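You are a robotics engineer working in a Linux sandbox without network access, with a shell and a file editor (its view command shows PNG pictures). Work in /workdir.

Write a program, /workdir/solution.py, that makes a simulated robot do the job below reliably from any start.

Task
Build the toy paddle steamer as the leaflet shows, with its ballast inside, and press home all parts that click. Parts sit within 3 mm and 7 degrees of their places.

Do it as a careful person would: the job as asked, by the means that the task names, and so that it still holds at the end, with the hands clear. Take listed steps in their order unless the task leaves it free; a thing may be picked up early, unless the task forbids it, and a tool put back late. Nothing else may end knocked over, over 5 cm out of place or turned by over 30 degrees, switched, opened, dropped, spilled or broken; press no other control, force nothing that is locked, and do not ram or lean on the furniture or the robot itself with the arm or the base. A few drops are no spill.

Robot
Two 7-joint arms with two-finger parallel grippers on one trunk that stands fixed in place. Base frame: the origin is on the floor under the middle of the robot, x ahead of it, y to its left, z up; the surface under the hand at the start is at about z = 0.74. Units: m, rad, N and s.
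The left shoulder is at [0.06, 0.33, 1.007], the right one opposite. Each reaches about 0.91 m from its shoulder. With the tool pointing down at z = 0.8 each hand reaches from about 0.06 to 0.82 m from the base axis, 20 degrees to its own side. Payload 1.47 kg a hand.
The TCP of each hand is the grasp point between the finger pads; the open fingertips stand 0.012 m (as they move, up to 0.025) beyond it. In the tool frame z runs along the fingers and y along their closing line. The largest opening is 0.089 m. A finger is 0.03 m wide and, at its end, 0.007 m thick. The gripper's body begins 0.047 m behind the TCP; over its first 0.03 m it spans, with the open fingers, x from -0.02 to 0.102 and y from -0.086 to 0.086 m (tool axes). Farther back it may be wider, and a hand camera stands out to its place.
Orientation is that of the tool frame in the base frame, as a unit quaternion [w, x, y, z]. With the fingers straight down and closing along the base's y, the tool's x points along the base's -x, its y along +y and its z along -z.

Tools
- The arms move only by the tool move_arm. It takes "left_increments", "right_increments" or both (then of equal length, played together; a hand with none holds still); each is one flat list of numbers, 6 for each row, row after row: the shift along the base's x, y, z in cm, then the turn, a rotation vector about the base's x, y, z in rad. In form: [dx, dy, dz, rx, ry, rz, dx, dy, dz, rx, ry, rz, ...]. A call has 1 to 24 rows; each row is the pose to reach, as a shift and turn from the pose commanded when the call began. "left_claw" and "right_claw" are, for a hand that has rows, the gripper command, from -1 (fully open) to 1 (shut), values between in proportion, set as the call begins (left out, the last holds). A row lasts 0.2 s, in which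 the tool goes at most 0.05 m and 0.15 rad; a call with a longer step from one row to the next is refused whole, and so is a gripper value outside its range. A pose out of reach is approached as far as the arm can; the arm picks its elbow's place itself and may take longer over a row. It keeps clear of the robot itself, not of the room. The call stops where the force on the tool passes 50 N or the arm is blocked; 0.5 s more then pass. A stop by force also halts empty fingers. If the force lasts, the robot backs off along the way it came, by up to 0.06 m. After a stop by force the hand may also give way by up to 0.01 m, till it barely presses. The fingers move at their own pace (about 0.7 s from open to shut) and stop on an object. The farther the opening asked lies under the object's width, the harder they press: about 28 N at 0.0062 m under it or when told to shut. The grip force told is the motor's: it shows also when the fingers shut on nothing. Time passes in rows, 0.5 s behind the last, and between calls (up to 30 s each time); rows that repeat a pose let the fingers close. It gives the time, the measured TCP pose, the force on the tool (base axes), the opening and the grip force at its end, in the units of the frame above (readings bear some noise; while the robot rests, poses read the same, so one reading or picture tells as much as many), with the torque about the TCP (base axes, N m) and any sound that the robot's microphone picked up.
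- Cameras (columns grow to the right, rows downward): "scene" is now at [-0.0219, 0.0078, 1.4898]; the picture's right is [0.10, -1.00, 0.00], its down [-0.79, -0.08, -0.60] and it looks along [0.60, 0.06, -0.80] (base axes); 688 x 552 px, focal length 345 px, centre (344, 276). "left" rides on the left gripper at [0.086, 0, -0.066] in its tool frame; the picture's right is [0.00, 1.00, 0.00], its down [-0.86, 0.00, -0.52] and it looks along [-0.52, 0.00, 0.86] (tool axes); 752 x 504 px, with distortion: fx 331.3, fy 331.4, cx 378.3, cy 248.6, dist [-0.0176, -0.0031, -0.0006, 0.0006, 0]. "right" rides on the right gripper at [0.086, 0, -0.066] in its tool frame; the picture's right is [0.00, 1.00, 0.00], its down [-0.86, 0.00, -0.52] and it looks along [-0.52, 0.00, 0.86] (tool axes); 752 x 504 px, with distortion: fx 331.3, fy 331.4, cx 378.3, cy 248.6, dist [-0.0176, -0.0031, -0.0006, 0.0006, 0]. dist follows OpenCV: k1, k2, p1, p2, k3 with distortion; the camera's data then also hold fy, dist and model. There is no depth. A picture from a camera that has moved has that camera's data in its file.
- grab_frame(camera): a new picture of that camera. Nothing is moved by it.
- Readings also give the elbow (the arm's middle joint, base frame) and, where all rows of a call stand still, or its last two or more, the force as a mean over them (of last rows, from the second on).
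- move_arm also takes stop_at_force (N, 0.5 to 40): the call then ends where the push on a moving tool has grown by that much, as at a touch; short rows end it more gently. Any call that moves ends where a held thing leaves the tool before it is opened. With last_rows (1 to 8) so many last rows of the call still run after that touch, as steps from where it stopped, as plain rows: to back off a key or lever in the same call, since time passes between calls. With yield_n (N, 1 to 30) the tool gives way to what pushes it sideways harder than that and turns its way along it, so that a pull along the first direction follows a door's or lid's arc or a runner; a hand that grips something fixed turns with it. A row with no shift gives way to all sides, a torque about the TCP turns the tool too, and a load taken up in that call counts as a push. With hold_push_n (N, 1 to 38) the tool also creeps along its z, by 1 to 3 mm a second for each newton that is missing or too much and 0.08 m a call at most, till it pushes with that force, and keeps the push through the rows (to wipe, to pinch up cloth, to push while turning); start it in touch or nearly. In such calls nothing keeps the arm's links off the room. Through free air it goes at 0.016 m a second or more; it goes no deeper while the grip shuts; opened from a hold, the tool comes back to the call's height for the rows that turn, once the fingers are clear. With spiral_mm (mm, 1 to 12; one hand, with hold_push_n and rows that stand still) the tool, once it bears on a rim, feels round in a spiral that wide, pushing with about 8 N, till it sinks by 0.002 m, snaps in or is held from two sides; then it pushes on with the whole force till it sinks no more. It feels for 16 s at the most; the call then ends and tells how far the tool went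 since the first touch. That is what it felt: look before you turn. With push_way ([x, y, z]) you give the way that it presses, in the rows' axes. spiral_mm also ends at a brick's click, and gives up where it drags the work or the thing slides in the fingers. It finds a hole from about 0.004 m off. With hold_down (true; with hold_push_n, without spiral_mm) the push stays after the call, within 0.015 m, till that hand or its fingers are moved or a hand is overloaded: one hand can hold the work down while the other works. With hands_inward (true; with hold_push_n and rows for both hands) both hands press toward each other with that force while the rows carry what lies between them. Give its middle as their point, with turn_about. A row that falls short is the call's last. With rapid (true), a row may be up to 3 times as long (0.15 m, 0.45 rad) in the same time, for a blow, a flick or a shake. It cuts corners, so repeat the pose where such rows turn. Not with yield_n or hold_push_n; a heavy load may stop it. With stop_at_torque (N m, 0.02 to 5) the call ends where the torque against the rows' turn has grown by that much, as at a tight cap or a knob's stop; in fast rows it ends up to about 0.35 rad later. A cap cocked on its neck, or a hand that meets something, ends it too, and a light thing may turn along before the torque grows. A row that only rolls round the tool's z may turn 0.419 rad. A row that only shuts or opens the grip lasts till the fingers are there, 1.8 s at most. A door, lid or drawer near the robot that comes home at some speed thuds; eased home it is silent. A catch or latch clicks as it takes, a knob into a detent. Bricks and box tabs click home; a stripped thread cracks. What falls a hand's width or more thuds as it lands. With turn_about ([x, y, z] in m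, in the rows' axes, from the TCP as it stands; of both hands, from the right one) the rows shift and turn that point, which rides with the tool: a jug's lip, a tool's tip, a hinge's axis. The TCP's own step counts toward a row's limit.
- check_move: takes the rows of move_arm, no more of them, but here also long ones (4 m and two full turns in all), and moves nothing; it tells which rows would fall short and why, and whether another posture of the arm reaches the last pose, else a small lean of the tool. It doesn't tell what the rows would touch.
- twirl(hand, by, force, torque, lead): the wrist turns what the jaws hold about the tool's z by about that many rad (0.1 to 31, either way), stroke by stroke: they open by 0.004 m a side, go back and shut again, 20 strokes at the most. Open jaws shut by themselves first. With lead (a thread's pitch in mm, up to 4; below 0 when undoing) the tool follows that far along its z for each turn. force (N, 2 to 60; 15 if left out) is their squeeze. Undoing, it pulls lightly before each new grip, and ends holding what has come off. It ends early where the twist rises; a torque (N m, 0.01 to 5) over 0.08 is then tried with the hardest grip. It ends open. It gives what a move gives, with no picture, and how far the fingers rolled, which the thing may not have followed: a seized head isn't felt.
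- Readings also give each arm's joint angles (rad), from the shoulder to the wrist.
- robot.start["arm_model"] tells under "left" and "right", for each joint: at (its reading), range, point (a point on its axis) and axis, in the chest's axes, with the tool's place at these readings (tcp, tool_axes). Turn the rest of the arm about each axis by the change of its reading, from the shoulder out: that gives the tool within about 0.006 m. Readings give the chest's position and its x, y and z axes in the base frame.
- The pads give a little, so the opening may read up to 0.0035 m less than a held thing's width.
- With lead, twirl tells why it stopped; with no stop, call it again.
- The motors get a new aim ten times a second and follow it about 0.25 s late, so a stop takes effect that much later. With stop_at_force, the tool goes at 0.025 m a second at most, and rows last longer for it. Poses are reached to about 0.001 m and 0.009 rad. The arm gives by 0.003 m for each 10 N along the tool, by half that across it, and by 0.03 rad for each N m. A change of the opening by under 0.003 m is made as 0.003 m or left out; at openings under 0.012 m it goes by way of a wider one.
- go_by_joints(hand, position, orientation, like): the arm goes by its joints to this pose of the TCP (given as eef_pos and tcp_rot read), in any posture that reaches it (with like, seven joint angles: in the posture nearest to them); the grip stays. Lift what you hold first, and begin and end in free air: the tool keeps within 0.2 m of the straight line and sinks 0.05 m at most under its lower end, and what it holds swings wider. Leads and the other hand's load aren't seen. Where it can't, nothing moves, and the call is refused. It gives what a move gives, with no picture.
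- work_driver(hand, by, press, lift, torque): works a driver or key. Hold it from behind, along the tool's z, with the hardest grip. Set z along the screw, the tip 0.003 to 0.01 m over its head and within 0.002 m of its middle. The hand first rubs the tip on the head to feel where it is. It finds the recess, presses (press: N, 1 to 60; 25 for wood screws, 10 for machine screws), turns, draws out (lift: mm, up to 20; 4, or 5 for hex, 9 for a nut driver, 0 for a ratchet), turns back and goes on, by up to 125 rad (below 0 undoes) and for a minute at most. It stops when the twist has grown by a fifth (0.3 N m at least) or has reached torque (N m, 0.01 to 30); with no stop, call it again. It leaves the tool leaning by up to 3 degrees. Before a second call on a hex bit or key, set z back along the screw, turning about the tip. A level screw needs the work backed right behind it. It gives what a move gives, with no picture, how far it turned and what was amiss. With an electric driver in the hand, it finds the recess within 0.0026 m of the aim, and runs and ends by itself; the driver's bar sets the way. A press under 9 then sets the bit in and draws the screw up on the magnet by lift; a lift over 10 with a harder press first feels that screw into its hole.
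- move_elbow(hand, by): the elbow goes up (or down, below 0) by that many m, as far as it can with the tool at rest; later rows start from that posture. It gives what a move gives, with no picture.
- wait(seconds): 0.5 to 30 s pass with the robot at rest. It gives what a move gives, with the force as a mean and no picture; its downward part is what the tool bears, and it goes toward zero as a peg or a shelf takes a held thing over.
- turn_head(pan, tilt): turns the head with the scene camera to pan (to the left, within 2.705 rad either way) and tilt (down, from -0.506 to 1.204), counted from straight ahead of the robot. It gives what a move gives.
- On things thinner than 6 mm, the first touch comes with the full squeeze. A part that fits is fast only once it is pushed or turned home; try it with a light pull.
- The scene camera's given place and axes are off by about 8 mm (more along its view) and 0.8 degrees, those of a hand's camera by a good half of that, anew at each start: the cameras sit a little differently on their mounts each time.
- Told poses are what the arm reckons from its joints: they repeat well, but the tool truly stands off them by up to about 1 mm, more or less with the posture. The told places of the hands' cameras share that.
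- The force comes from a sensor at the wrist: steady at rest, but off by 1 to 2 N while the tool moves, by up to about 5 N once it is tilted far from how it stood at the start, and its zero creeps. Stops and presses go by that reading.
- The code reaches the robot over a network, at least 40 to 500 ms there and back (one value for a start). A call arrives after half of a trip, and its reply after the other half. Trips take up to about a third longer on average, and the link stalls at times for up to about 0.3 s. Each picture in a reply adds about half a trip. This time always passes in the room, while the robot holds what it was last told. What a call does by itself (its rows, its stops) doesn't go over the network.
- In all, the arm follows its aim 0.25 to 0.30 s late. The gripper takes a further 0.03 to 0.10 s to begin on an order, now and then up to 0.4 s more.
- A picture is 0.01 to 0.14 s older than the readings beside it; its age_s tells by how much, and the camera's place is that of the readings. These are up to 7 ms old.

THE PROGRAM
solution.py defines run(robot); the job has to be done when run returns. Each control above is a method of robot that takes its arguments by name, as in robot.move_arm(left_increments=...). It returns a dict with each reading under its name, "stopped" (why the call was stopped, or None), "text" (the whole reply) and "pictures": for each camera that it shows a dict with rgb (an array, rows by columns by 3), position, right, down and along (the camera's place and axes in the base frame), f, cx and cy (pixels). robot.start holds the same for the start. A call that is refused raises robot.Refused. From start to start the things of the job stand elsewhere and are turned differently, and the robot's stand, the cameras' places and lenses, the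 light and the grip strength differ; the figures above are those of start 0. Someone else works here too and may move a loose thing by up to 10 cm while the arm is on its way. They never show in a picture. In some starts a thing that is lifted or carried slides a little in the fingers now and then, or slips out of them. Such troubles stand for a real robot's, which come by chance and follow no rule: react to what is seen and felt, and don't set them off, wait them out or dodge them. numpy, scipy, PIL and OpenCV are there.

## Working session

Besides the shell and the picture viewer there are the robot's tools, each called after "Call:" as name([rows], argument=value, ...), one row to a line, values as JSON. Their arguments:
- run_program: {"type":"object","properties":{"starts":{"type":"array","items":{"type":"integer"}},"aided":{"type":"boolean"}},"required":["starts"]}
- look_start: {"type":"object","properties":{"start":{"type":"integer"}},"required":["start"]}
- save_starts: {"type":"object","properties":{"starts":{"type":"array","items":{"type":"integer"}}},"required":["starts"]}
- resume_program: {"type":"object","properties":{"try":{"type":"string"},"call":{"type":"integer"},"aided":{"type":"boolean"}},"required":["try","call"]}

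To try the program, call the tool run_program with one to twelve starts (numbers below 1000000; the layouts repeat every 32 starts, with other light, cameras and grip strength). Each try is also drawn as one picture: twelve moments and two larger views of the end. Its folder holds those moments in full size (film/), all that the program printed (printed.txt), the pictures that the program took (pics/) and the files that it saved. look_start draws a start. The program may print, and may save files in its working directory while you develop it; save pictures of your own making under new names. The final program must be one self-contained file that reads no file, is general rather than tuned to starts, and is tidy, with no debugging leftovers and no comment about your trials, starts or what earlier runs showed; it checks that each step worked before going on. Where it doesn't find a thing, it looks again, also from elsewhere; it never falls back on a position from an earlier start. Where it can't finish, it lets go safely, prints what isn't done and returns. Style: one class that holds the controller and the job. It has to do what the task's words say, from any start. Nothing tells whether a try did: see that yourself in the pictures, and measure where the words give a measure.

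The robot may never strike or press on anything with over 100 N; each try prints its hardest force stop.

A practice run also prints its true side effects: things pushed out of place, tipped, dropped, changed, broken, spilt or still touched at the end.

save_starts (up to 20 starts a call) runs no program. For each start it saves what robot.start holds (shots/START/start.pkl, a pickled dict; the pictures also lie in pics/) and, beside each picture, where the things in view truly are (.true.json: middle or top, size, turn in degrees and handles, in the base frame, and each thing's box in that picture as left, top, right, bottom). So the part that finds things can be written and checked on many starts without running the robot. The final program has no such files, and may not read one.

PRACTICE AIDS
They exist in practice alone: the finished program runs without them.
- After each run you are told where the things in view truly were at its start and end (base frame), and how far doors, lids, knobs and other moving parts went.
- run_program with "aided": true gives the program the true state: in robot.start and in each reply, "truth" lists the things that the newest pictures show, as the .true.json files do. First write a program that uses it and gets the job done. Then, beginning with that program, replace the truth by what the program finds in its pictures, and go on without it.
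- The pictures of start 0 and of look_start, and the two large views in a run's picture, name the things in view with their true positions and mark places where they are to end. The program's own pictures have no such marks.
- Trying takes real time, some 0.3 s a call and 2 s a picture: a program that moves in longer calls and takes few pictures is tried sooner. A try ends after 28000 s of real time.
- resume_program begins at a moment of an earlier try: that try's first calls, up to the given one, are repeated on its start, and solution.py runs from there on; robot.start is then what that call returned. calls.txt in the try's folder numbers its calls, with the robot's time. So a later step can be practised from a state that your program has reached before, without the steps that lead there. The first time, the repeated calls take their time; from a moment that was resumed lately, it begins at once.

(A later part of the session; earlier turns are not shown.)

```bash
cd /workdir && ls && ls src dev runs && wc -l src/*.py dev/*.py solution.py && cat dev/mk.sh
```

```text
__pycache__
ba.py
dev
geo.py
lst.py
mont.py
ortho.py
pics
runs
shots
solution.py
src
start0
dev:
base.py
core.py
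ex1.py
ex2.py
ex3.py
ex5.py
fit1.pkl
fit12.pkl
fit14.pkl
fit15.pkl
fit2.pkl
fit3.pkl
fit5.pkl
fit7.pkl
fit8.pkl
fit9.pkl
fitdims.py
lib.py
log.py
m.py
mk.sh
none.py
pmodels.py
start0_fit.pkl
survey_ex.py
t_cal.py
t_col.py
t_col2.py
t_dbg.py
t_find.py
t_fit.py
t_fit2.py
t_ik.py
t_map.py
t_plan.py
t_stock.py

runs:
002_start1
003_start0
004_start0
005_start0
006_start1
006_start12
006_start14
006_start15
006_start2
006_start3
006_start5
006_start7
006_start8
006_start9
007_start1

src:
a_geometry.py
b_parts.py
c_hand.py
d_vision.py
e_finding.py
f_arm.py
g_plans.py
h_job.py
   219 src/a_geometry.py
   172 src/b_parts.py
    32 src/c_hand.py
   164 src/d_vision.py
   238 src/e_finding.py
   132 src/f_arm.py
   136 src/g_plans.py
   497 src/h_job.py
    44 dev/base.py
   192 dev/core.py
    18 dev/ex1.py
    31 dev/ex2.py
    26 dev/ex3.py
    61 dev/ex5.py
    93 dev/fitdims.py
    36 dev/lib.py
    88 dev/log.py
    10 dev/m.py
     1 dev/none.py
    68 dev/pmodels.py
     9 dev/survey_ex.py
    14 dev/t_cal.py
    27 dev/t_col.py
    12 dev/t_col2.py
    15 dev/t_dbg.py
    18 dev/t_find.py
    21 dev/t_fit.py
    12 dev/t_fit2.py
    15 dev/t_ik.py
    10 dev/t_map.py
    35 dev/t_plan.py
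    22 dev/t_stock.py
  1679 solution.py
  4147 total
#!/bin/bash
cd /workdir
if [ -z "$1" ]; then cat src/*.py > solution.py; else cat src/*.py dev/log.py dev/$1.py > solution.py; fi
python -m py_compile solution.py
```

```bash
cd /workdir && cat src/h_job.py
```

```text
# ---------------------------------------------------------------- the job

def joint(name, kind, base, place, overlap, clicks=True):
    """A part's seat: where it is on its base, and how far the two overlap there."""
    return Record(name=name, kind=kind, base=base, seat=shift(*place), overlap=overlap, clicks=clicks)


# The leaflet's steps after the hull, in their order.
STEPS = [
    [joint("ballast", "ballast", "hull", (-16, 0, 3), 7, False)],
    [joint("paddle wheel", "wheel", "hull", (-140, 0, 29.7), 13, False)],
    [joint("main deck", "deck", "hull", (0, 0, 28), 7)],
    [joint("long cabin", "cabin", "main deck", (-46.2, 0, 10), 12)],
    [joint("sun deck", "sun deck", "long cabin", (0, 0, 22), 8)],
    [joint("aft funnel", "funnel", "sun deck", (-37, 0, 12), 12),
     joint("fore funnel", "funnel", "sun deck", (-8, 0, 12), 12)],
    [joint("aft band", "band", "aft funnel", (0, 0, 26.1), 20),
     joint("fore band", "band", "fore funnel", (0, 0, 26.1), 20)],
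    [joint("wheelhouse", "wheelhouse", "sun deck", (31, 0, 12), 8)],
    [joint("roof", "roof", "wheelhouse", (0, 0, 19), 7)],
    [joint("life ring", "ring", "main deck", (75.8, 0, 10), 16)],
    [joint("port barrel", "barrel", "main deck", (36, 18, 10), 9),
     joint("starboard barrel", "barrel", "main deck", (36, -18, 10), 9)],
    [joint("mast", "mast", "main deck", (75.8, 0, 10.5), 15.5)],
    [joint("mast lamp", "lamp", "mast", (0, 0, 63.5), 10.5)],
]
# Views of the table for the left hand, mirrored for the right: x, y, distance, lean, roll.
SURVEY = [(420, 420, 330, 0.1, 0), (690, 440, 320, 0.55, 0), (720, 120, 320, 0.62, 0),
          (600, 40, 300, 0.25, 1.6), (450, 80, 330, 0.1, 0), (600, 40, 300, 0.3, -1.6)]
SECOND_SURVEY = [(450, 380, 280, 0.1, 1.2), (680, 380, 280, 0.5, -1.0), (760, 150, 260, 0.7, 0.6), (480, 130, 280, 0.1, -1.2)]
CAMERA_SPREAD = (5, 5, 5, 0.007, 0.007, 0.007, 0.006, 1.5, 1.5, 0.001)
EASY_REACH = 700
PUSH = 46


def home(hand):
    place = np.array([480, 470 * SIDES[hand], 1030])
    return tool_pose(place, heading(place - shoulder(hand)))


def steps_between(start, end, length, turn=0.13):
    step = offset(end, start)
    count = int(max(norm(step[:3]) / length, norm(step[3:]) / turn)) + 1
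    return [nudged(start, step * k / count) for k in range(1, count + 1)]


def rows_along(poses):
    """The path through the poses in rows that the arm takes at an even pace."""
    fine = [poses[0]] + [pose for start, end in zip(poses, poses[1:]) for pose in steps_between(start, end, 4, 0.015)]
    steps = np.array([offset(end, start) for start, end in zip(fine, fine[1:])])
    laps = np.cumsum(np.maximum(norm(steps[:, :3], axis=1) / 32, norm(steps[:, 3:], axis=1) / 0.12)).astype(int)
    return [fine[i + 1] for i in np.flatnonzero(np.diff(laps))] + [poses[-1]]


@cache
def finger_shape(opening):
    return shape(finger_pieces(opening))


def seat_poses(kind, seat):
    """All the poses in which a part is right in its seat."""
    rolls = rad([0, 15, -15, 30, -30]) if kind == "wheel" else [0]
    return [pose @ spin(EY, roll) for pose in likenesses(kind, seat) for roll in rolls]


class Shipwright:
    """Works the robot and builds the boat. A step that goes wrong raises RuntimeError and is begun afresh."""

    def __init__(self, robot):
        self.robot = robot
        self.note(robot.start)
        self.aim = dict(self.tool)
        self.errors = {hand: np.zeros(10) for hand in SIDES}
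        self.table, self.fixtures, self.loose, self.boat = None, [], [], {}
        self.held, self.focus = None, None

    # ------------------------------------------------------------ moving

    def note(self, reply):
        self.reply = reply
        self.tool = {hand: frame(1000 * np.array(reply[f"{hand}_eef_pos"]),
                                 Rotation.from_quat(np.roll(reply[f"{hand}_tcp_rot"], -1)).as_matrix())
                     for hand in SIDES}
        self.opening = {hand: 1000 * reply[f"{hand}_opening"] for hand in SIDES}
        if "snap" in str(reply.get("heard")) or "click" in str(reply.get("heard")):
            self.clicked = True

    def follow(self, hand, poses, opening=None, **options):
        """Sends the tool through the poses, one a row. Tells whether it got to the last."""
        if opening is not None:
            options[f"{hand}_claw"] = float(np.clip(1 - 2 * opening / FULL_OPENING, -1, 1))
        for first in range(0, len(poses), 21):
            batch = poses[first:first + 21]
            rows = np.array([offset(pose, self.aim[hand]) for pose in batch]) * (0.1, 0.1, 0.1, 1, 1, 1)
            self.note(self.robot.move_arm(**{f"{hand}_increments": rows.ravel().tolist()}, **options))
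            miss = offset(self.tool[hand], batch[-1])
            cut_short = self.reply["stopped"] or "now the measured" in self.reply["text"]
            self.aim[hand] = self.tool[hand] if cut_short else nudged(batch[-1], 0.25 * miss * (norm(miss[:3]) < 1.5))
            if self.held and self.opening[self.held.hand] < self.held.grip.width - 5:
                raise RuntimeError(f"the {self.held.part.kind} has slipped out of the fingers")
            if self.reply["stopped"] or cut_short and (norm(miss[:3]) > 4 or norm(miss[3:]) > 0.04):
                return False
        return True

    def slide(self, hand, target, pace=30.0, **options):
        """Goes straight to the target, pace mm a row."""
        return self.follow(hand, steps_between(self.aim[hand], target, pace), **options)

    def grip(self, hand, opening):
        self.follow(hand, [self.aim[hand]] * 2, opening)

    def things(self, *without):
        """All that is known on the table. With the hull goes what it carries."""
        afloat = any(other is self.boat.get("hull") for other in without if other)
        return [thing for thing in (*self.fixtures, *self.loose, *(() if afloat else self.boat.values()))
                if not any(thing is other for other in without)]

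    def bulk(self, hand):
        """Points on the hand and on what it holds, in the tool's frame."""
        load = [apply(self.held.in_tool, part_points(self.held.part.kind))] if self.held else []
        return np.vstack([finger_points(2 * round(self.opening[hand] / 2)), BODY_POINTS, *load])

    def ground(self):
        return terrain(self.things(self.held and self.held.part))

    def travel(self, hand, target):
        """Goes to the target, over everything that is in the way."""
        path = np.array(route(hand, self.aim[hand], target))
        points = np.concatenate([placed(path, self.bulk(hand)), links(hand, path)], 1)
        lift = np.maximum(0, 16 - headroom(self.ground().coarse, points))
        needed = path[:, 2, 3] + lift
        beside = np.clip(np.arange(len(path)) + [[-1], [1]], 0, len(path) - 1)
        needed = np.maximum(needed, (needed * (lift > 0))[beside].max(0))
        heights = np.minimum(np.maximum.accumulate(needed), np.maximum.accumulate(needed[::-1])[::-1])
        high = [shift(z=height - pose[2, 3]) @ pose for height, pose in zip(heights, path)]
        rows = rows_along([path[0], high[0]]) + rows_along(high) + rows_along([high[-1], target])
        if not self.follow(hand, rows):
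            raise RuntimeError(f"the {hand} arm did not get where it was sent")

    def rest(self, hand):
        """Takes the hand out of the way and sets its elbow upright."""
        target = home(hand)
        if norm(offset(self.aim[hand], target)) > 5:
            self.travel(hand, target)
        joints = posture(hand, target).joints
        if abs(self.reply[f"{hand}_joint angles"] - joints).max() > 0.25:
            turn = np.roll(Rotation.from_matrix(target[:3, :3]).as_quat(), 1)
            self.note(self.robot.go_by_joints(hand=hand, position=(target[:3, 3] / 1000).tolist(),
                                              orientation=turn.tolist(), like=joints.tolist()))
            self.aim[hand] = self.tool[hand]

    def rest_both(self):
        for hand in sorted(SIDES, key=lambda hand: self.tool[hand][2, 3]):
            self.rest(hand)

    # ------------------------------------------------------------ looking

    def look(self, hand):
        picture = self.robot.grab_frame(camera=hand)["pictures"][hand]
        fingers = Record(shape=finger_shape(round(self.opening[hand])), pose=self.tool[hand])
        view = new_view(picture, self.errors[hand], [fingers])
        view.hand, view.tool = hand, self.tool[hand]
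        return view

    def survey(self, plan):
        views = []
        for hand, side in SIDES.items():
            self.rest_both()
            self.grip(hand, FULL_OPENING)
            for x, y, distance, lean, roll in plan:
                self.travel(hand, viewing_pose(hand, np.array([x, side * y, TABLE]), distance, lean, side * roll))
                views.append(self.look(hand))
        return views

    def look_round(self, point, distance, hand=None):
        """Pictures of the point from two sides."""
        hand, views = hand or min(SIDES, key=lambda hand: norm(point - shoulder(hand))), []
        self.rest_both()
        self.grip(hand, FULL_OPENING)
        ground = terrain(self.things(), self.table)
        for side in (1, -1):
            choices = list(product((0, 30, 60), np.arange(0, 0.9, 0.1), (1.3, 0.7)))
            poses = np.array([viewing_pose(hand, point, distance + more, lean, side * roll) for more, lean, roll in choices])
            cost = awkwardness(hand, shift(z=-15) @ poses, FULL_OPENING, 0, ground) + np.array(choices) @ (0.03, 0.3, -1)
            if cost.min() < np.inf:
                self.travel(hand, poses[cost.argmin()])
                views.append(self.look(hand))
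        return views

    def calibrate(self, views, things, reaches):
        """Fits the things and the cameras' errors to the views together."""
        cameras = {hand: freedom([view for view in views if view.hand == hand], None, CAMERA_SPREAD) for hand in SIDES}
        for hand, camera in cameras.items():
            camera.step = self.errors[hand]
        fit(views, [on_table(thing) for thing in things], things, reaches, cameras.values())
        self.errors = {hand: camera.step for hand, camera in cameras.items()}

    def missing(self):
        counts = {kind: KINDS[kind].count - sum(thing.kind == kind for thing in self.things()) for kind in KINDS}
        return {kind: count for kind, count in counts.items() if count > 0}

    def take_stock(self):
        """Finds the table, the leaflet and all parts, and learns how the cameras sit."""
        views, hulls = [], []
        for plan in (SURVEY, SECOND_SURVEY):
            if not hulls:
                views += self.survey(plan)
                self.table, leaflet = find_table(views)
                reddest = sorted(views, key=lambda view: -tinted(view, "red").sum())[:5]
                hulls = distinct(sum((find("hull", [view], self.table, [leaflet], 1, 0.35) for view in reddest), []))
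        if not hulls:
            raise RuntimeError("the hull is not to be seen")
        self.fixtures, self.boat["hull"] = [leaflet], hulls[0]
        self.calibrate(views, hulls[:1], (16, 16, 12, 9, 6, 4, 2.5))
        self.spot(views)
        self.calibrate(views, [hulls[0], *self.loose], (8, 6, 4, 4, 2.5, 1.5))
        self.spot(views)
        for hand in SIDES:
            views += self.look_round(middle_of(hulls[0]), 160, hand)
        self.calibrate(views, [hulls[0], *self.loose], (8, 6, 4, 2.5, 2.5, 1.5, 1.5, 1.5))
        self.table, self.fixtures[0] = find_table(views)
        self.recognise(views)
        self.search(views)

    def spot(self, views):
        """Adds the missing parts that the views show."""
        for kind, count in self.missing().items():
            for part in find(kind, views, self.table, self.things(), count):
                if kind == "barrel" and hole_evidence(part, views) < 0:
                    part.pose = part.pose @ shift(z=22) @ spin(EX, PI)
                self.loose.append(part)
        for part in self.loose:
            if in_holder(part.kind, part.pose):
                self.fixtures[1:] = [new_thing("holder", shift(*part.pose[:2, 3], TABLE))]

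    def borne_out(self, part, views, unseen=True):
        """Fits a part that should still be where it was last seen, and tells whether it is."""
        pose, views = part.pose, nearest_views(views, middle_of(part), 3)
        matches = fit(views, [on_table(part, 3, 0.5)], self.things(), (9, 6, 4, 2.5, 1.5, 1.5))
        part.score = agreement(matches) * min(1, 0.3 + 2 * colour_share(part, views, self.things(part)))
        in_view = sum(len(m.miss) for m in matches) > 0.08 * len(part.shape.core)
        part.pose = settled(part.kind, part.pose) if in_view and part.score > 0.45 else pose
        return part.score > 0.45 if in_view else unseen

    def fit_boat(self, views, centre):
        """Fits the boat as a whole. Gives how well it agrees with the views, or None if they hardly show it."""
        fixed, others = [part for part in self.boat.values() if part.kind != "wheel"], self.things(self.held and self.held.part)
        before = self.boat["hull"].pose
        whole = freedom(fixed, shift(*centre), (5, 5, 0.7, 0.003, 0.003, 0.05))
        self.moor_at(frame(before[:3, 3] * (1, 1, 0) + TABLE * EZ) @ spin(EZ, heading(before[:3, 0])))
        whole.poses, level = [part.pose for part in fixed], self.boat["hull"].pose
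        matches = fit(views, [whole], others, (12, 8, 5, 3, 2, 1.5))
        fitted, self.boat["hull"].pose = self.boat["hull"].pose, level
        for part, pose in zip(fixed, whole.poses):
            part.pose = pose
        if sum(len(m.miss) for m in matches) < 60:
            return None
        if agreement(matches) > 0.45:
            self.moor_at(fitted)
        return agreement(matches)

    def moor_at(self, pose):
        """Notes that the hull, with all it carries, is at this pose."""
        change = pose @ inv(self.boat["hull"].pose)
        for part in self.boat.values():
            part.pose = change @ part.pose

    def recognise(self, views):
        """Brings what is known of the table into line with the views."""
        hull = self.boat["hull"]
        score = self.fit_boat(views, middle_of(hull))
        if score is not None and score < 0.45:
            for found in find("hull", views, self.table, self.fixtures, 1, 0.25):
                self.moor_at(found.pose)
                self.fit_boat(views, middle_of(hull))
        self.loose = [part for part in self.loose if self.borne_out(part, views)]
        self.spot(views)

    def search(self, views):
        """Looks for missing parts: closely where the views show their colour, then over the whole table."""
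        for plan in (SURVEY, SECOND_SURVEY, None):
            for kind in self.missing():
                rest = resting(kind, KINDS[kind].rests[0])
                for place in list(sightings(kind, rest, views, self.table, self.things(), 2)):
                    if kind in self.missing():
                        self.spot(self.look_round(np.r_[place, TABLE], 200))
            if self.missing() and plan:
                views = self.survey(plan)
                self.recognise(views)

    # ------------------------------------------------------------ handling

    def pick(self, way):
        hand, grip, part = way.hand, way.grip, way.part
        self.focus = middle_of(part)
        self.rest_both()
        self.grip(hand, grip.width + 2 * grip.gap)
        planned = part.pose @ way.likeness @ grip.tool
        self.travel(hand, shift(z=50) @ planned)
        view = self.look(hand)
        if part.kind == "hull":
            there = (self.fit_boat([view], middle_of(part)) or 0) > 0.45
        else:
            there = self.borne_out(part, [view], False)
        if not there:
            raise RuntimeError(f"the {part.kind} is not where it was")
        grasp = part.pose @ way.likeness @ grip.tool
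        self.slide(hand, shift(z=max(0, self.top_near(part) + 8 - self.tips_at(hand, grasp))) @ grasp)
        if not self.slide(hand, grasp, 3, stop_at_force=6) and self.tool[hand][2, 3] > grasp[2, 3] + 1.5:
            raise RuntimeError(f"the fingers met something over the {part.kind}")
        self.grip(hand, 0)
        if not -4 < self.opening[hand] - grip.width < 2:
            raise RuntimeError(f"the fingers missed the {part.kind}")
        ideal = inv(grip.tool)
        in_tool = nudged(ideal, offset(inv(self.tool[hand]) @ part.pose @ way.likeness, ideal) * (1, 0, 1, 0, 1, 0))
        self.held = Record(hand=hand, part=part, grip=grip, in_tool=in_tool)
        self.slide(hand, shift(z=20) @ self.aim[hand], 5)

    def top_near(self, part):
        return min(apply(part.pose, part.shape.corners)[:, 2].max(), TABLE + 45)

    def tips_at(self, hand, pose):
        return apply(pose, finger_points(2 * round(self.opening[hand] / 2)))[:, 2].min()

    def fit_held(self, views):
        """Finds how the part lies in the fingers, where it may have slid or swung."""
        held = self.held
        riding = [Record(**vars(view)) for view in views]
        for view in riding:
            view.pose, view.screens = inv(view.tool) @ view.pose, [Record(shape=view.screens[0].shape, pose=np.eye(4))]
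        pads, fits = shift(z=tip_depth(held.grip.width) - 6), []
        slides = [(0, 0, 0), *product((0, -4, 4), (0, 3, 7), (0, -0.15, 0.15))]
        for i, (x, z, swing) in enumerate(slides):
            part = new_thing(held.part.kind, shift(x, 0, z) @ pads @ spin(EY, swing) @ inv(pads) @ held.in_tool)
            spread, reaches = ((3, 0.3, 3, 0.006, 0.1, 0.006), (9, 7, 5, 3, 2, 1.5, 1.5)) if i else (
                (0.7, 0.3, 0.5, 0.006, 0.012, 0.006), (4, 3, 2, 1.5, 1.5))
            fits.append((agreement(fit(riding, [freedom([part], pads, spread)], [], reaches)) + 0.06 * (i == 0), part.pose))
        held.fits = fits
        held.score, held.in_tool = max(fits, key=lambda entry: entry[0])
        for view in views:
            view.screens.append(new_thing(held.part.kind, view.tool @ held.in_tool))

    def release(self):
        """Opens the fingers a little and lifts them clear."""
        held, self.held = self.held, None
        self.grip(held.hand, held.grip.width + 2 * held.grip.leaving_gap)
        self.slide(held.hand, shift(z=45) @ self.aim[held.hand], 8)

    def set_down(self, goal, rest):
        held = self.held
        hand, part = held.hand, held.part
        self.focus = apply(goal, part.shape.middle)
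        self.travel(hand, shift(z=20) @ goal @ inv(held.in_tool))
        self.fit_held([self.look(hand)])
        target = goal @ inv(held.in_tool)
        self.slide(hand, shift(z=6) @ target)
        self.slide(hand, shift(z=-2) @ target, 0.8, stop_at_force=3)
        pose = settled(part.kind, goal @ inv(tipped(LEANING)) if rest == LEANING else goal)
        if part.kind == "hull":
            self.moor_at(pose)
        part.pose = pose
        self.release()

    def sight(self, step, in_base):
        """Looks at the held part and at its seat from both sides. Gives the tool's pose that seats it."""
        held, base = self.held, self.boat[step.base]
        hand, ground, views = held.hand, self.ground(), []
        target = shift(z=step.overlap + 12) @ base.pose @ in_base @ inv(held.in_tool)
        reach = np.ptp(apply(held.in_tool, held.part.shape.corners)[:, 1]) / 2 + 14
        for side in (1, -1):
            pose = shift(*(side * reach * unit(target[:3, 1] * (1, 1, 0)))) @ target
            self.travel(hand, shift(z=max(0, 16 - headroom(ground.coarse, placed(pose, self.bulk(hand)))[0])) @ pose)
            views.append(self.look(hand))
        self.fit_held(views)
        if (self.fit_boat(views, base.pose[:3, 3]) or 0) < 0.45:
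            raise RuntimeError("the boat is not where it was")
        near = new_thing(base.kind, base.pose)
        fit(views, [freedom([near], near.pose, (0.4, 0.4, 0.3, 0.002, 0.002, 0.005))], self.things(held.part, base)
            if base.kind != "hull" else [], (2.5, 1.5, 1.5))
        return near.pose @ in_base @ inv(held.in_tool)

    def insert(self, step, in_base):
        """Lowers the held part into its seat. Gives the tool's pose with the part home."""
        hand = self.held.hand
        for attempt in range(4):
            target = self.sight(step, in_base)
            self.travel(hand, shift(z=step.overlap + 4) @ target)
            depth = 0.5 if step.kind == "wheel" else -2.5
            self.slide(hand, shift(z=depth) @ target, 1.2, stop_at_force=4)
            if self.tool[hand][2, 3] - target[2, 3] > 3.5 and attempt:
                self.follow(hand, [self.aim[hand]] * 2, hold_push_n=10, spiral_mm=3, push_way=[0, 0, -1])
                self.aim[hand] = self.tool[hand]
            if self.tool[hand][2, 3] - target[2, 3] < 3.5:
                return target
            self.slide(hand, shift(z=step.overlap + 4) @ target, 4)
        raise RuntimeError(f"the {step.name} does not go into its seat")

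    def seat(self, step, goal):
        held, base = self.held, self.boat[step.base]
        hand, part = held.hand, held.part
        self.focus, self.clicked = goal[:3, 3], False
        self.insert(step, inv(base.pose) @ goal)
        for force in (10, 20, 30, 40) if step.clicks else ():
            if not self.clicked:
                self.slide(hand, shift(z=-2 - force / 2.5) @ self.aim[hand], 1, stop_at_force=force)
        self.loose = [other for other in self.loose if other is not part]
        part.pose, self.boat[step.name] = base.pose @ step.seat, part
        self.release()
        self.check(step, [self.look(hand)])

    def check(self, step, views):
        part, base = self.boat[step.name], self.boat[step.base]
        self.fit_boat(views, base.pose[:3, 3])
        seen = new_thing(part.kind, part.pose)
        spread = (0.5, 0.5, 2, 0.02, 0.5 if part.kind == "wheel" else 0.02, 0.02)
        matches = fit(views, [freedom([seen], seen.pose, spread)], self.things(part), (8, 5, 3, 2, 1.5))
        return offset(seen.pose, part.pose), agreement(matches)

    # ------------------------------------------------------------ the steps

    def plan(self, choices):
        """The easiest way to bring a loose part nearer to one of these seats."""
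        ways = []
        for step, part in product(choices, self.loose):
            if part.kind == step.kind:
                seats, others = seat_poses(step.kind, self.boat[step.base].pose @ step.seat), self.things(part)
                way = plan_carry(part, seats, terrain(others, self.table), room_left(self.table, others))
                if way:
                    way.step = step
                    ways.append(way)
        return min(ways, key=lambda way: way.cost, default=None)

    def fetch_boat(self):
        """Brings the boat nearer if an end of it is hard to reach, while it is low enough to be gripped."""
        hull = self.boat["hull"]
        if remoteness(hull.pose) > EASY_REACH and "long cabin" not in self.boat:
            others = self.things(hull)
            way = easiest_carry(hull, [berths(hull, room_left(self.table, others))], terrain(others, self.table))
            if way:
                self.pick(way)
                self.set_down(way.goal, UPRIGHT)

    def advance(self, choices):
        """Takes a part to one of these seats, or to a place where it can be gripped better."""
        self.fetch_boat()
        way = self.plan(choices)
        if not way:
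            raise RuntimeError(f"there is no way to fit the {choices[0].name}")
        self.pick(way)
        if way.rest == SEATED:
            self.seat(way.step, way.goal)
        else:
            self.set_down(way.goal, way.rest)

    def let_go(self):
        """Sets down what is held and takes the hands away."""
        held = self.held
        if held and self.opening[held.hand] > held.grip.width - 5:
            self.slide(held.hand, shift(z=25) @ self.aim[held.hand], 5)
            self.set_down(held.part.pose, rest_of(held.part))
        self.held = None
        for hand in SIDES:
            if self.tool[hand][2, 3] < TABLE + 150:
                self.grip(hand, min(FULL_OPENING, self.opening[hand] + 8))
                self.slide(hand, shift(z=50) @ self.aim[hand], 8)
        self.rest_both()

    def recover(self):
        lost = self.held and self.held.part
        self.let_go()
        views = self.look_round(np.r_[self.focus[:2], TABLE], 260) if self.focus is not None else []
        self.recognise(views)
        self.search(views)

    def build(self):
        setbacks = 0
        try:
            self.take_stock()
            for choices in STEPS:
                while left := [step for step in choices if step.name not in self.boat]:
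                    try:
                        self.advance(left)
                    except RuntimeError as trouble:
                        setbacks += 1
                        print(f"Setback: {trouble}.")
                        if setbacks > 5:
                            raise
                        self.recover()
        except (RuntimeError, self.robot.Refused) as trouble:
            print(f"Giving up: {trouble}.")
        self.let_go()


def run(robot):
    Shipwright(robot).build()
```

```bash
cd /workdir && cat src/a_geometry.py src/b_parts.py src/c_hand.py
```

```text
"""Builds the toy paddle steamer. Lengths are in mm and angles in rad, unless said otherwise."""

from functools import cache
from itertools import product
from types import SimpleNamespace as Record

import cv2
import numpy as np
from numpy.linalg import norm
from scipy.spatial import ConvexHull
from scipy.spatial.transform import Rotation

EX, EY, EZ = np.eye(3)
PI = np.pi
rad = np.radians


# ---------------------------------------------------------------- frames

def unit(vector):
    return vector / np.maximum(norm(vector, axis=-1, keepdims=True), 1e-12)


def frame(place=(0, 0, 0), rotation=np.eye(3)):
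    pose = np.eye(4)
    pose[:3, :3], pose[:3, 3] = rotation, place
    return pose


def shift(x=0.0, y=0.0, z=0.0):
    return frame((x, y, z))


def spin(axis, angle):
    return frame(rotation=cv2.Rodrigues(axis * float(angle))[0])


def inv(pose):
    return frame(-pose[:3, :3].T @ pose[:3, 3], pose[:3, :3].T)


def apply(pose, points):
    return np.asarray(points, float) @ pose[:3, :3].T + pose[:3, 3]


def nudged(pose, step):
    """The pose shifted by step[:3] and turned about its own origin by step[3:]."""
    return frame(pose[:3, 3] + step[:3], cv2.Rodrigues(np.array(step[3:], float))[0] @ pose[:3, :3])


def offset(pose, origin):
    """The step that nudges origin into pose."""
    return np.r_[pose[:3, 3] - origin[:3, 3], Rotation.from_matrix(pose[:3, :3] @ origin[:3, :3].T).as_rotvec()]


def heading(vector):
    return np.arctan2(vector[..., 1], vector[..., 0])


def wrap(angle):
    return (angle + PI) % (2 * PI) - PI


# ---------------------------------------------------------------- shapes
# A shape is made of pieces. Those with three columns are the corners of a convex solid. The others
# sample a rounded edge: centre of its fillet, direction, the two faces' normals, radius, sharpness.

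def rectangle(length, width, x=0.0, y=0.0):
    return np.array([(-1, -1), (1, -1), (1, 1), (-1, 1)]) * (length / 2, width / 2) + (x, y)


def circle(count):
    angles = (np.arange(count) + 0.5) * 2 * PI / count
    return np.c_[np.cos(angles), np.sin(angles), np.zeros(count)]


def outward(polygon):
    along = unit(np.roll(polygon, -1, 0) - polygon)
    return np.c_[along[:, 1], -along[:, 0]]


def inset(polygon, by):
    after = outward(polygon)
    before = np.roll(after, 1, 0)
    return polygon - by * (before + after) / (1 + (before * after).sum(1))[:, None]


def samples(corners, along, first, second, radius, sharp=True):
    corners, along, first, second = np.broadcast_arrays(corners, along, first, second)
    core = corners - radius * (first + second) / (1 + (first * second).sum(1))[:, None]
    return [np.c_[core, along, first, second, np.tile([radius, sharp and radius < 1.3], (len(core), 1))]]


def edge(start, end, first, second, radius=0.0, sharp=True, spacing=2.5):
    start, end = np.array(start, float), np.array(end, float)
    count = max(1, round(norm(end - start) / spacing))
    share = (np.arange(count)[:, None] + 0.5) / count
    return samples(start + share * (end - start), unit(end - start), first, second, radius, sharp)


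def rim(polygon, z, up, side=1, radius=0.0):
    return sum((edge([*a, z], [*b, z], side * np.r_[normal, 0], up * EZ, radius)
                for a, b, normal in zip(polygon, np.roll(polygon, -1, 0), outward(polygon))), [])


def posts(polygon, low, high, radius=0.0):
    after = np.c_[outward(polygon), np.zeros(len(polygon))]
    return sum((edge([*point, low], [*point, high], a, b, radius, a @ b < 0.7)
                for point, a, b in zip(polygon, np.roll(after, 1, 0), after)), [])


def solid(polygon, low, high):
    return [np.array([(*point, z) for z in (low, high) for point in polygon], float)]


def block(polygon, low, high, radius=0.0, ends=(1, -1)):
    rims = sum((rim(polygon, high if up > 0 else low, up, 1, radius) for up in ends), [])
    return solid(inset(polygon, 0.25 * radius), low, high) + posts(polygon, low, high, radius) + rims


def walls(polygon, thick, low, high, radius=0.0, ends=(1, -1)):
    inner = inset(polygon, thick)
    pieces = posts(polygon, low, high, radius)
    for i in range(len(polygon)):
        pieces += solid([polygon[i - 1], polygon[i], inner[i], inner[i - 1]], low, high)
    for up in ends:
        z = high if up > 0 else low
        pieces += rim(polygon, z, up, 1, radius) + rim(inner, z, up, -1, radius)
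    return pieces


def lathe(profile, hollow=False):
    """A body round the z axis, from its convex section: corners (radius, z, fillet), anticlockwise.
    A fillet of None marks a corner that runs into something else."""
    section = np.array([corner[:2] for corner in profile], float)
    normals, pieces, outline = outward(section), [], []
    for i, (size, z, fillet) in enumerate(profile):
        (r0, z0), (r1, z1) = normals[i - 1], normals[i]
        cut = 0.6 * (fillet or 0)
        outline += [(size + cut * z0, z - cut * r0), (size - cut * z1, z + cut * r1)]
        if fillet is not None:
            out = circle(max(12, round(4 * size)))
            pieces += samples(out * size + z * EZ, np.cross(EZ, out), r0 * out + z0 * EZ, r1 * out + z1 * EZ,
                              fillet, r0 * r1 + z0 * z1 < 0.5)
        if r1 > 0.99:
            _, top, above = profile[i + 1]
            for a, b in ((EX, EY), (EY, -EX), (-EX, -EY), (-EY, EX)):
                corner = (a + b) * size
                pieces += edge(corner + (z + (fillet or 0)) * EZ, corner + (top - (above or 0)) * EZ,
                               a, b, size, False, 1.5)
    spokes = [np.array([out * size + z * EZ for size, z in outline]) for out in circle(12)]
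    if hollow:
        return pieces + [np.r_[spokes[i - 1], spokes[i]] for i in range(12)]
    return pieces + [np.vstack(spokes)]


def rod(size, low, high, foot=None, top=None):
    return lathe([(0, low, None), (size, low, foot), (size, high, top), (0, high, None)])


def bore(size, z, up, fillet=0.8):
    out = circle(max(12, round(4 * size)))
    return samples(out * size + z * EZ, np.cross(EZ, out), -out, up * EZ, fillet)


def moved(pose, pieces):
    result = [piece.copy() for piece in pieces]
    for piece in result:
        piece[:, :3] = apply(pose, piece[:, :3])
        for column in range(3, min(piece.shape[1], 12), 3):
            piece[:, column:column + 3] = piece[:, column:column + 3] @ pose[:3, :3].T
    return result


def shape(pieces):
    solids = [piece for piece in pieces if piece.shape[1] == 3]
    rows = np.vstack([np.zeros((0, 14))] + [piece for piece in pieces if piece.shape[1] > 3])
    planes = [np.unique(ConvexHull(corners).equations.round(4), axis=0) for corners in solids]
    corners = np.vstack(solids)
    middle = (corners.min(0) + corners.max(0)) / 2
    return Record(core=rows[:, :3], along=rows[:, 3:6], first=rows[:, 6:9], second=rows[:, 9:12],
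                  radius=rows[:, 12], sharp=rows[:, 13] > 0, solids=solids, corners=corners, middle=middle,
                  extent=norm(corners - middle, axis=1).max(), planes=np.vstack(planes),
                  starts=np.cumsum([0] + [len(group) for group in planes[:-1]]))


def hidden(body, eye, points):
    """Which points the body hides from the eye, all in the body's frame."""
    way = points - eye
    near = norm(np.cross(unit(way), body.middle - eye), axis=1) < body.extent
    result = np.zeros(len(points), bool)
    if near.any():
        rate = way[near] @ body.planes[:, :3].T
        share = -(body.planes @ np.r_[eye, 1]) / np.where(rate == 0, 1e-12, rate)
        enter = np.maximum.reduceat(np.where(rate < 0, share, 0), body.starts, 1)
        leave = np.minimum.reduceat(np.where(rate >= 0, share, 1), body.starts, 1)
        result[near] = (np.maximum(enter, 0) < np.minimum(leave, 1)).any(1)
    return result


def contour(body, eye):
    """The body's edges as the eye sees them: points, normals across the line of sight, which of
    them are outlines, and points just clear of the surface."""
    sight = eye - body.core
    first = (sight * body.first).sum(1) > body.radius
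    second = (sight * body.second).sum(1) > body.radius
    seen = (first != second) | (first & body.sharp)
    sight, along, radius, outline = sight[seen], body.along[seen], body.radius[seen, None], (first != second)[seen]
    sight = sight - along * (sight * along).sum(1)[:, None]
    lean = np.minimum(radius / norm(sight, axis=1)[:, None], 1)
    corner = unit(body.first[seen] + body.second[seen])
    across = np.cross(along, unit(sight))
    across *= np.where((across * corner).sum(1) < 0, -1, 1)[:, None]
    across = np.where(outline[:, None], lean * unit(sight) + np.sqrt(1 - lean ** 2) * across, across)
    normal = np.where(outline[:, None], across, corner)
    points = body.core[seen] + radius * normal
    clear = points + (0.35 + np.minimum(0.45 * radius, 0.9)) * normal
    seen = ~hidden(body, eye, clear)
    return points[seen], across[seen], outline[seen], clear[seen]


# ---------------------------------------------------------------- the kit
# Each part's frame has its origin under its middle, z up and x toward the bow, as it sits in the boat.

def boat_outline():
    port = [(-106, 40), (29, 40), (64, 33), (90, 19), (105.8, 3)]
    return np.array([(x, -y) for x, y in port] + port[::-1])


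def hull_pieces():
    arm = np.array([(-153.8, 16.5), (-106, 16.5), (-106, 34), (-124, 40), (-133.3, 40), (-136.3, 36.2),
                    (-136.3, 26.7), (-143.7, 26.7), (-143.7, 36.2), (-146.7, 40), (-153.8, 40)])
    bearer = rim(arm, 3, 1) + rim(arm, -3, -1) + solid(np.r_[arm[:2], [(-106, 26.7), (-153.8, 26.7)]], -3, 3)
    bearer += solid(np.r_[[(-106, 26.7)], arm[2:7]], -3, 3) + solid(np.r_[arm[7:], [(-153.8, 26.7)]], -3, 3)
    bearer += edge((-153.8, 40, -3), (-153.8, 40, 3), -EX, EY) + edge((-153.8, 16.5, -3), (-153.8, 16.5, 3), -EX, -EY)
    return (walls(boat_outline(), 3.1, 0, 35, ends=(1,)) + rim(boat_outline(), 0, -1) + solid(boat_outline(), 0, 3)
            + walls(rectangle(57.1, 27.1, -16), 3, 3, 10, ends=(1,))
            + moved(shift(y=34) @ spin(EX, PI / 2), bearer) + moved(shift(y=-34) @ spin(EX, PI / 2), bearer))


def deck_pieces():
    peg = rod(3.9, 10, 19.2, top=0.9)
    return (block(boat_outline(), 7, 10, 0.5) + solid(inset(boat_outline(), 3.6), 0, 7)
            + block(rectangle(89, 40, -46.2), 10, 22, 0.9, ends=(1,))
            + moved(shift(36, 18), peg) + moved(shift(36, -18), peg)
            + moved(shift(75.8), rod(8.5, 10, 26, top=0.6) + bore(3.5, 26, 1)))


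def sun_deck_pieces():
    peg = rod(4.8, 12, 24.2, top=0.9)
    return (block(rectangle(104, 54), 8, 12, 1.2) + block(rectangle(89, 40), 0, 8, 0.9, ends=(-1,))
            + block(rectangle(23, 29, 31), 12, 20, 1.2, ends=(1,)) + moved(shift(-37), peg) + moved(shift(-8), peg))


def wheel_pieces():
    paddle = block(rectangle(19, 3, 15.5), -27, 27, 0.5)
    return moved(spin(EX, PI / 2), sum((moved(spin(EZ, k * PI / 3), paddle) for k in range(6)), [])
                 + rod(3, -41, 41, 0.6, 0.6) + rod(7.4, -29.2, 29.2, 0.6, 0.6))


def ring_pieces():
    return lathe([(11, 0, 0), (14.2, 0, 0), (16.6, 2.4, 0), (16.6, 5.6, 0), (14.2, 8, 0), (11, 8, 0),
                  (9, 5.6, 0), (9, 2.4, 0)], hollow=True)


def leaflet_pieces():
    """The leaning sheet, as steps that enclose it with some room at the sides."""
    return sum((solid(rectangle(10, 450, x + 5), 0, 1.6 * (x + 10)) for x in range(0, 160, 10)), [])


SHAPES = {name: shape(pieces) for name, pieces in {
    "hull": hull_pieces(),
    "wheel": wheel_pieces(),
    "ballast": block(rectangle(50, 20), 0, 16, 1.2),
    "deck": deck_pieces(),
    "cabin": walls(rectangle(96.2, 47.2), 3.2, 0, 30, 0.45),
    "sun deck": sun_deck_pieces(),
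    "funnel": rod(10.55, 0, 26.1, 0.8, 0.8) + rod(8.1, 26.1, 46, top=1.9) + bore(4.8, 0, -1) + bore(5.3, 46, 1),
    "band": lathe([(8.5, 0, 0.7), (11.8, 0, 1), (11.8, 14, 1), (8.5, 14, 0.7)], hollow=True),
    "wheelhouse": walls(rectangle(30, 36), 3, 0, 26, 0.4),
    "roof": block(rectangle(36, 42), 7, 15, 3) + block(rectangle(23, 29), 0, 7, 0.9, ends=(-1,)),
    "ring": ring_pieces(),
    "barrel": rod(9, 0, 22, 1.8, 1.8) + bore(4, 0, -1),
    "mast": rod(3.2, 0, 15.5, foot=0.8) + rod(6.2, 15.5, 63.5, 0.6, 0.6) + rod(3.1, 63.5, 74, top=0.8),
    "lamp": rod(8, 0, 18.5, 1.5, 7),
    "holder": rod(22, 0, 17.5, 0.6, 0.6),
    "leaflet": leaflet_pieces(),
}.items()}

TABLE = 740.0
ROUND = 24
# Ways to rest: pitch and roll in degrees. A squat round part that is let go leaning rights itself.
UPRIGHT, LYING, ON_SIDE, OVERTURNED, LEANING, SEATED = (0, 0), (90, 0), (0, 90), (180, 0), (20, 0), None
SQUAT = ("barrel", "band", "lamp")


def faces(axis, width, across, heights, floor=-5.0, sunk=0.0, x=0.0, penalty=0.0):
    """Two opposite faces to grip: the closing axis, their distance and their extent. The fingers must stay
    over floor, and sunk higher yet in the part's seat. Faces off the part's middle lie round x."""
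    points = [x * EX + a * abs(np.cross(axis, EZ)) + z * EZ
              for a in np.arange(across[0], across[1] + 0.1, 4) for z in np.arange(heights[0], heights[1] + 0.1)]
    return Record(axis=axis, width=width, points=np.array(points), floor=floor, sunk=sunk, penalty=penalty)


def kind_of_part(count, tint, folds, rests, *pairs):
    """How many there are, their colour, their symmetry about z, their ways to rest and their faces to grip."""
    return Record(count=count, tint=tint, folds=folds, rests=rests, pairs=pairs)


# In the order of the search: where two kinds share a colour, the larger comes first.
KINDS = {
    "hull": kind_of_part(1, "red", 1, [UPRIGHT], faces(EY, 80, (-20, 12), (14, 34))),
    "deck": kind_of_part(1, "cream", 1, [UPRIGHT], faces(EY, 40, (-34, -2), (11, 21), 10),
                         faces(EX, 17, (0, 0), (12, 25), 10, 99, 75.8, 3)),
    "sun deck": kind_of_part(1, "blue", 1, [UPRIGHT], faces(EY, 54, (-16, 16), (9, 11), 0),
                             faces(EX, 23, (-12, 12), (13, 19), 12, 99, 31, 2)),
    "wheel": kind_of_part(1, "yellow", 2, [UPRIGHT], faces(EY, 54, (-12, 12), (14, 21), 10.3),
                          faces(EX, 27.6, (-16, 16), (20, 21), 4)),
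    "cabin": kind_of_part(1, "pale", 2, [UPRIGHT], faces(EY, 47.2, (-16, 16), (12, 29), 0)),
    "wheelhouse": kind_of_part(1, "green", 2, [UPRIGHT, ON_SIDE, LYING], faces(EY, 36, (-14, 14), (10, 25), 0),
                               faces(EX, 30, (-16, 16), (10, 25), 0)),
    "roof": kind_of_part(1, "red", 2, [UPRIGHT], faces(EY, 42, (-16, 16), (10, 12), 0),
                         faces(EX, 36, (-16, 16), (10, 12), 0)),
    "ring": kind_of_part(1, "teal", ROUND, [UPRIGHT], faces(EY, 33.2, (0, 0), (3, 5), 0)),
    "lamp": kind_of_part(1, "yellow", ROUND, [UPRIGHT, LYING], faces(EY, 16, (0, 0), (2, 11))),
    "funnel": kind_of_part(2, "orange", ROUND, [LYING, UPRIGHT, OVERTURNED], faces(EY, 21.1, (0, 0), (2, 25), 0)),
    "mast": kind_of_part(1, "pale", ROUND, [UPRIGHT, LYING], faces(EY, 12.4, (0, 0), (40, 63), 16)),
    "ballast": kind_of_part(1, "pale", 2, [UPRIGHT, ON_SIDE], faces(EY, 20, (-16, 16), (8, 15), 0, 7),
                            faces(EX, 50, (-8, 8), (8, 15), 0, 7)),
    "band": kind_of_part(2, "black", ROUND, [UPRIGHT, LYING], faces(EY, 23.6, (0, 0), (2, 13))),
    "barrel": kind_of_part(2, "brown", ROUND, [LYING, UPRIGHT, OVERTURNED], faces(EY, 18, (0, 0), (2, 20), 0)),
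}
HOLDER_FLOOR = 4.0


def new_thing(kind, pose):
    return Record(kind=kind, shape=SHAPES[kind], pose=pose)


def middle_of(thing):
    return apply(thing.pose, thing.shape.middle)


def surface(solids, spacing):
    """Points all over the solids' faces."""
    points = []
    for corners in solids:
        for a, b, c in corners[ConvexHull(corners).simplices]:
            count = int(max(norm(b - a), norm(c - a), norm(c - b)) / spacing) + 1
            u, v = np.array(np.triu_indices(count + 1))[..., None] / count
            points.append(a + u * (b - a) + (1 - v) * (c - a))
    points = np.vstack(points)
    return points[np.unique((1.5 * points / spacing).round(), axis=0, return_index=True)[1]]


@cache
def part_points(kind):
    return surface(SHAPES[kind].solids, 8)


def folds(kind, pose):
    """In how many turns about the vertical the part looks the same."""
    return KINDS[kind].folds if abs(pose[2, 2]) > 0.97 else 1


def likenesses(kind, pose):
    count = folds(kind, pose)
    return np.array([pose @ spin(EZ, 2 * PI * k / count) for k in range(count)])


def in_holder(kind, pose):
    return kind == "mast" and pose[2, 2] > 0.9


def settled(kind, pose):
    """The pose at the height where the part rests."""
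    level = TABLE + HOLDER_FLOOR * in_holder(kind, pose)
    return shift(z=level - apply(pose, SHAPES[kind].corners)[:, 2].min()) @ pose


def tipped(rest):
    return spin(EY, rad(rest[0])) @ spin(EX, rad(rest[1]))


def resting(kind, rest):
    """The pose of a part that rests this way, with its middle over the origin."""
    return settled(kind, tipped(rest) @ shift(*-SHAPES[kind].middle))


def rest_of(part):
    return max(KINDS[part.kind].rests, key=lambda rest: tipped(rest)[2, :3] @ part.pose[2, :3])


# ---------------------------------------------------------------- the gripper, in its tool frame

FULL_OPENING = 89.0
CAMERA_PLACE, CAMERA_WAY = np.array([86.0, 0, -66]), np.array([-0.5175, 0, 0.8556])


def tip_depth(opening):
    """How far the fingertips stand beyond the TCP; the fingers swing on links."""
    return np.sqrt(55 ** 2 - (opening / 2 - 9) ** 2) - 29.9


def box(x, y, z):
    return [np.array([(a, b, c) for a in x for b in y for c in z], float)]


def finger_pieces(opening):
    y, z = opening / 2, tip_depth(opening)
    knuckle = [(y + 2, z - 40), (y + 16, z - 40), (y + 33, z - 59), (y + 2, z - 75)]
    link = [(y + 25, z - 58), (y + 51 - 0.22 * y, z - 60 - 0.3 * y), (y + 51 - 0.22 * y, z - 85), (y + 2, z - 85)]
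    finger = box((-15.5, 15.5), (y, y + 7), (z - 41, z)) + box((-9, 9), (y + 7, y + 13), (z - 41, z - 10))
    finger += [np.array([(x, *point) for x in (-half, half) for point in section])
               for half, section in ((15, knuckle), (7, link))]
    return finger + moved(spin(EZ, PI), finger)


def body_pieces():
    palm = np.r_[box((-27, 27), (-52, 52), (-47,))[0], box((-39, 39), (-52, 52), (-160,))[0]]
    stalk = np.r_[box((30,), (-6, 6), (-130, -114))[0], box((82,), (-6, 6), (-98, -84))[0]]
    camera = np.array([(x, y, z) for y in (-16, 16) for x, z in ((70, -74), (95, -59), (110, -85), (88, -102))])
    return [palm, stalk, camera] + box((-59, -30), (-19, 19), (-122, -80)) + box((-42, 42), (-58, 58), (-300, -160))
```

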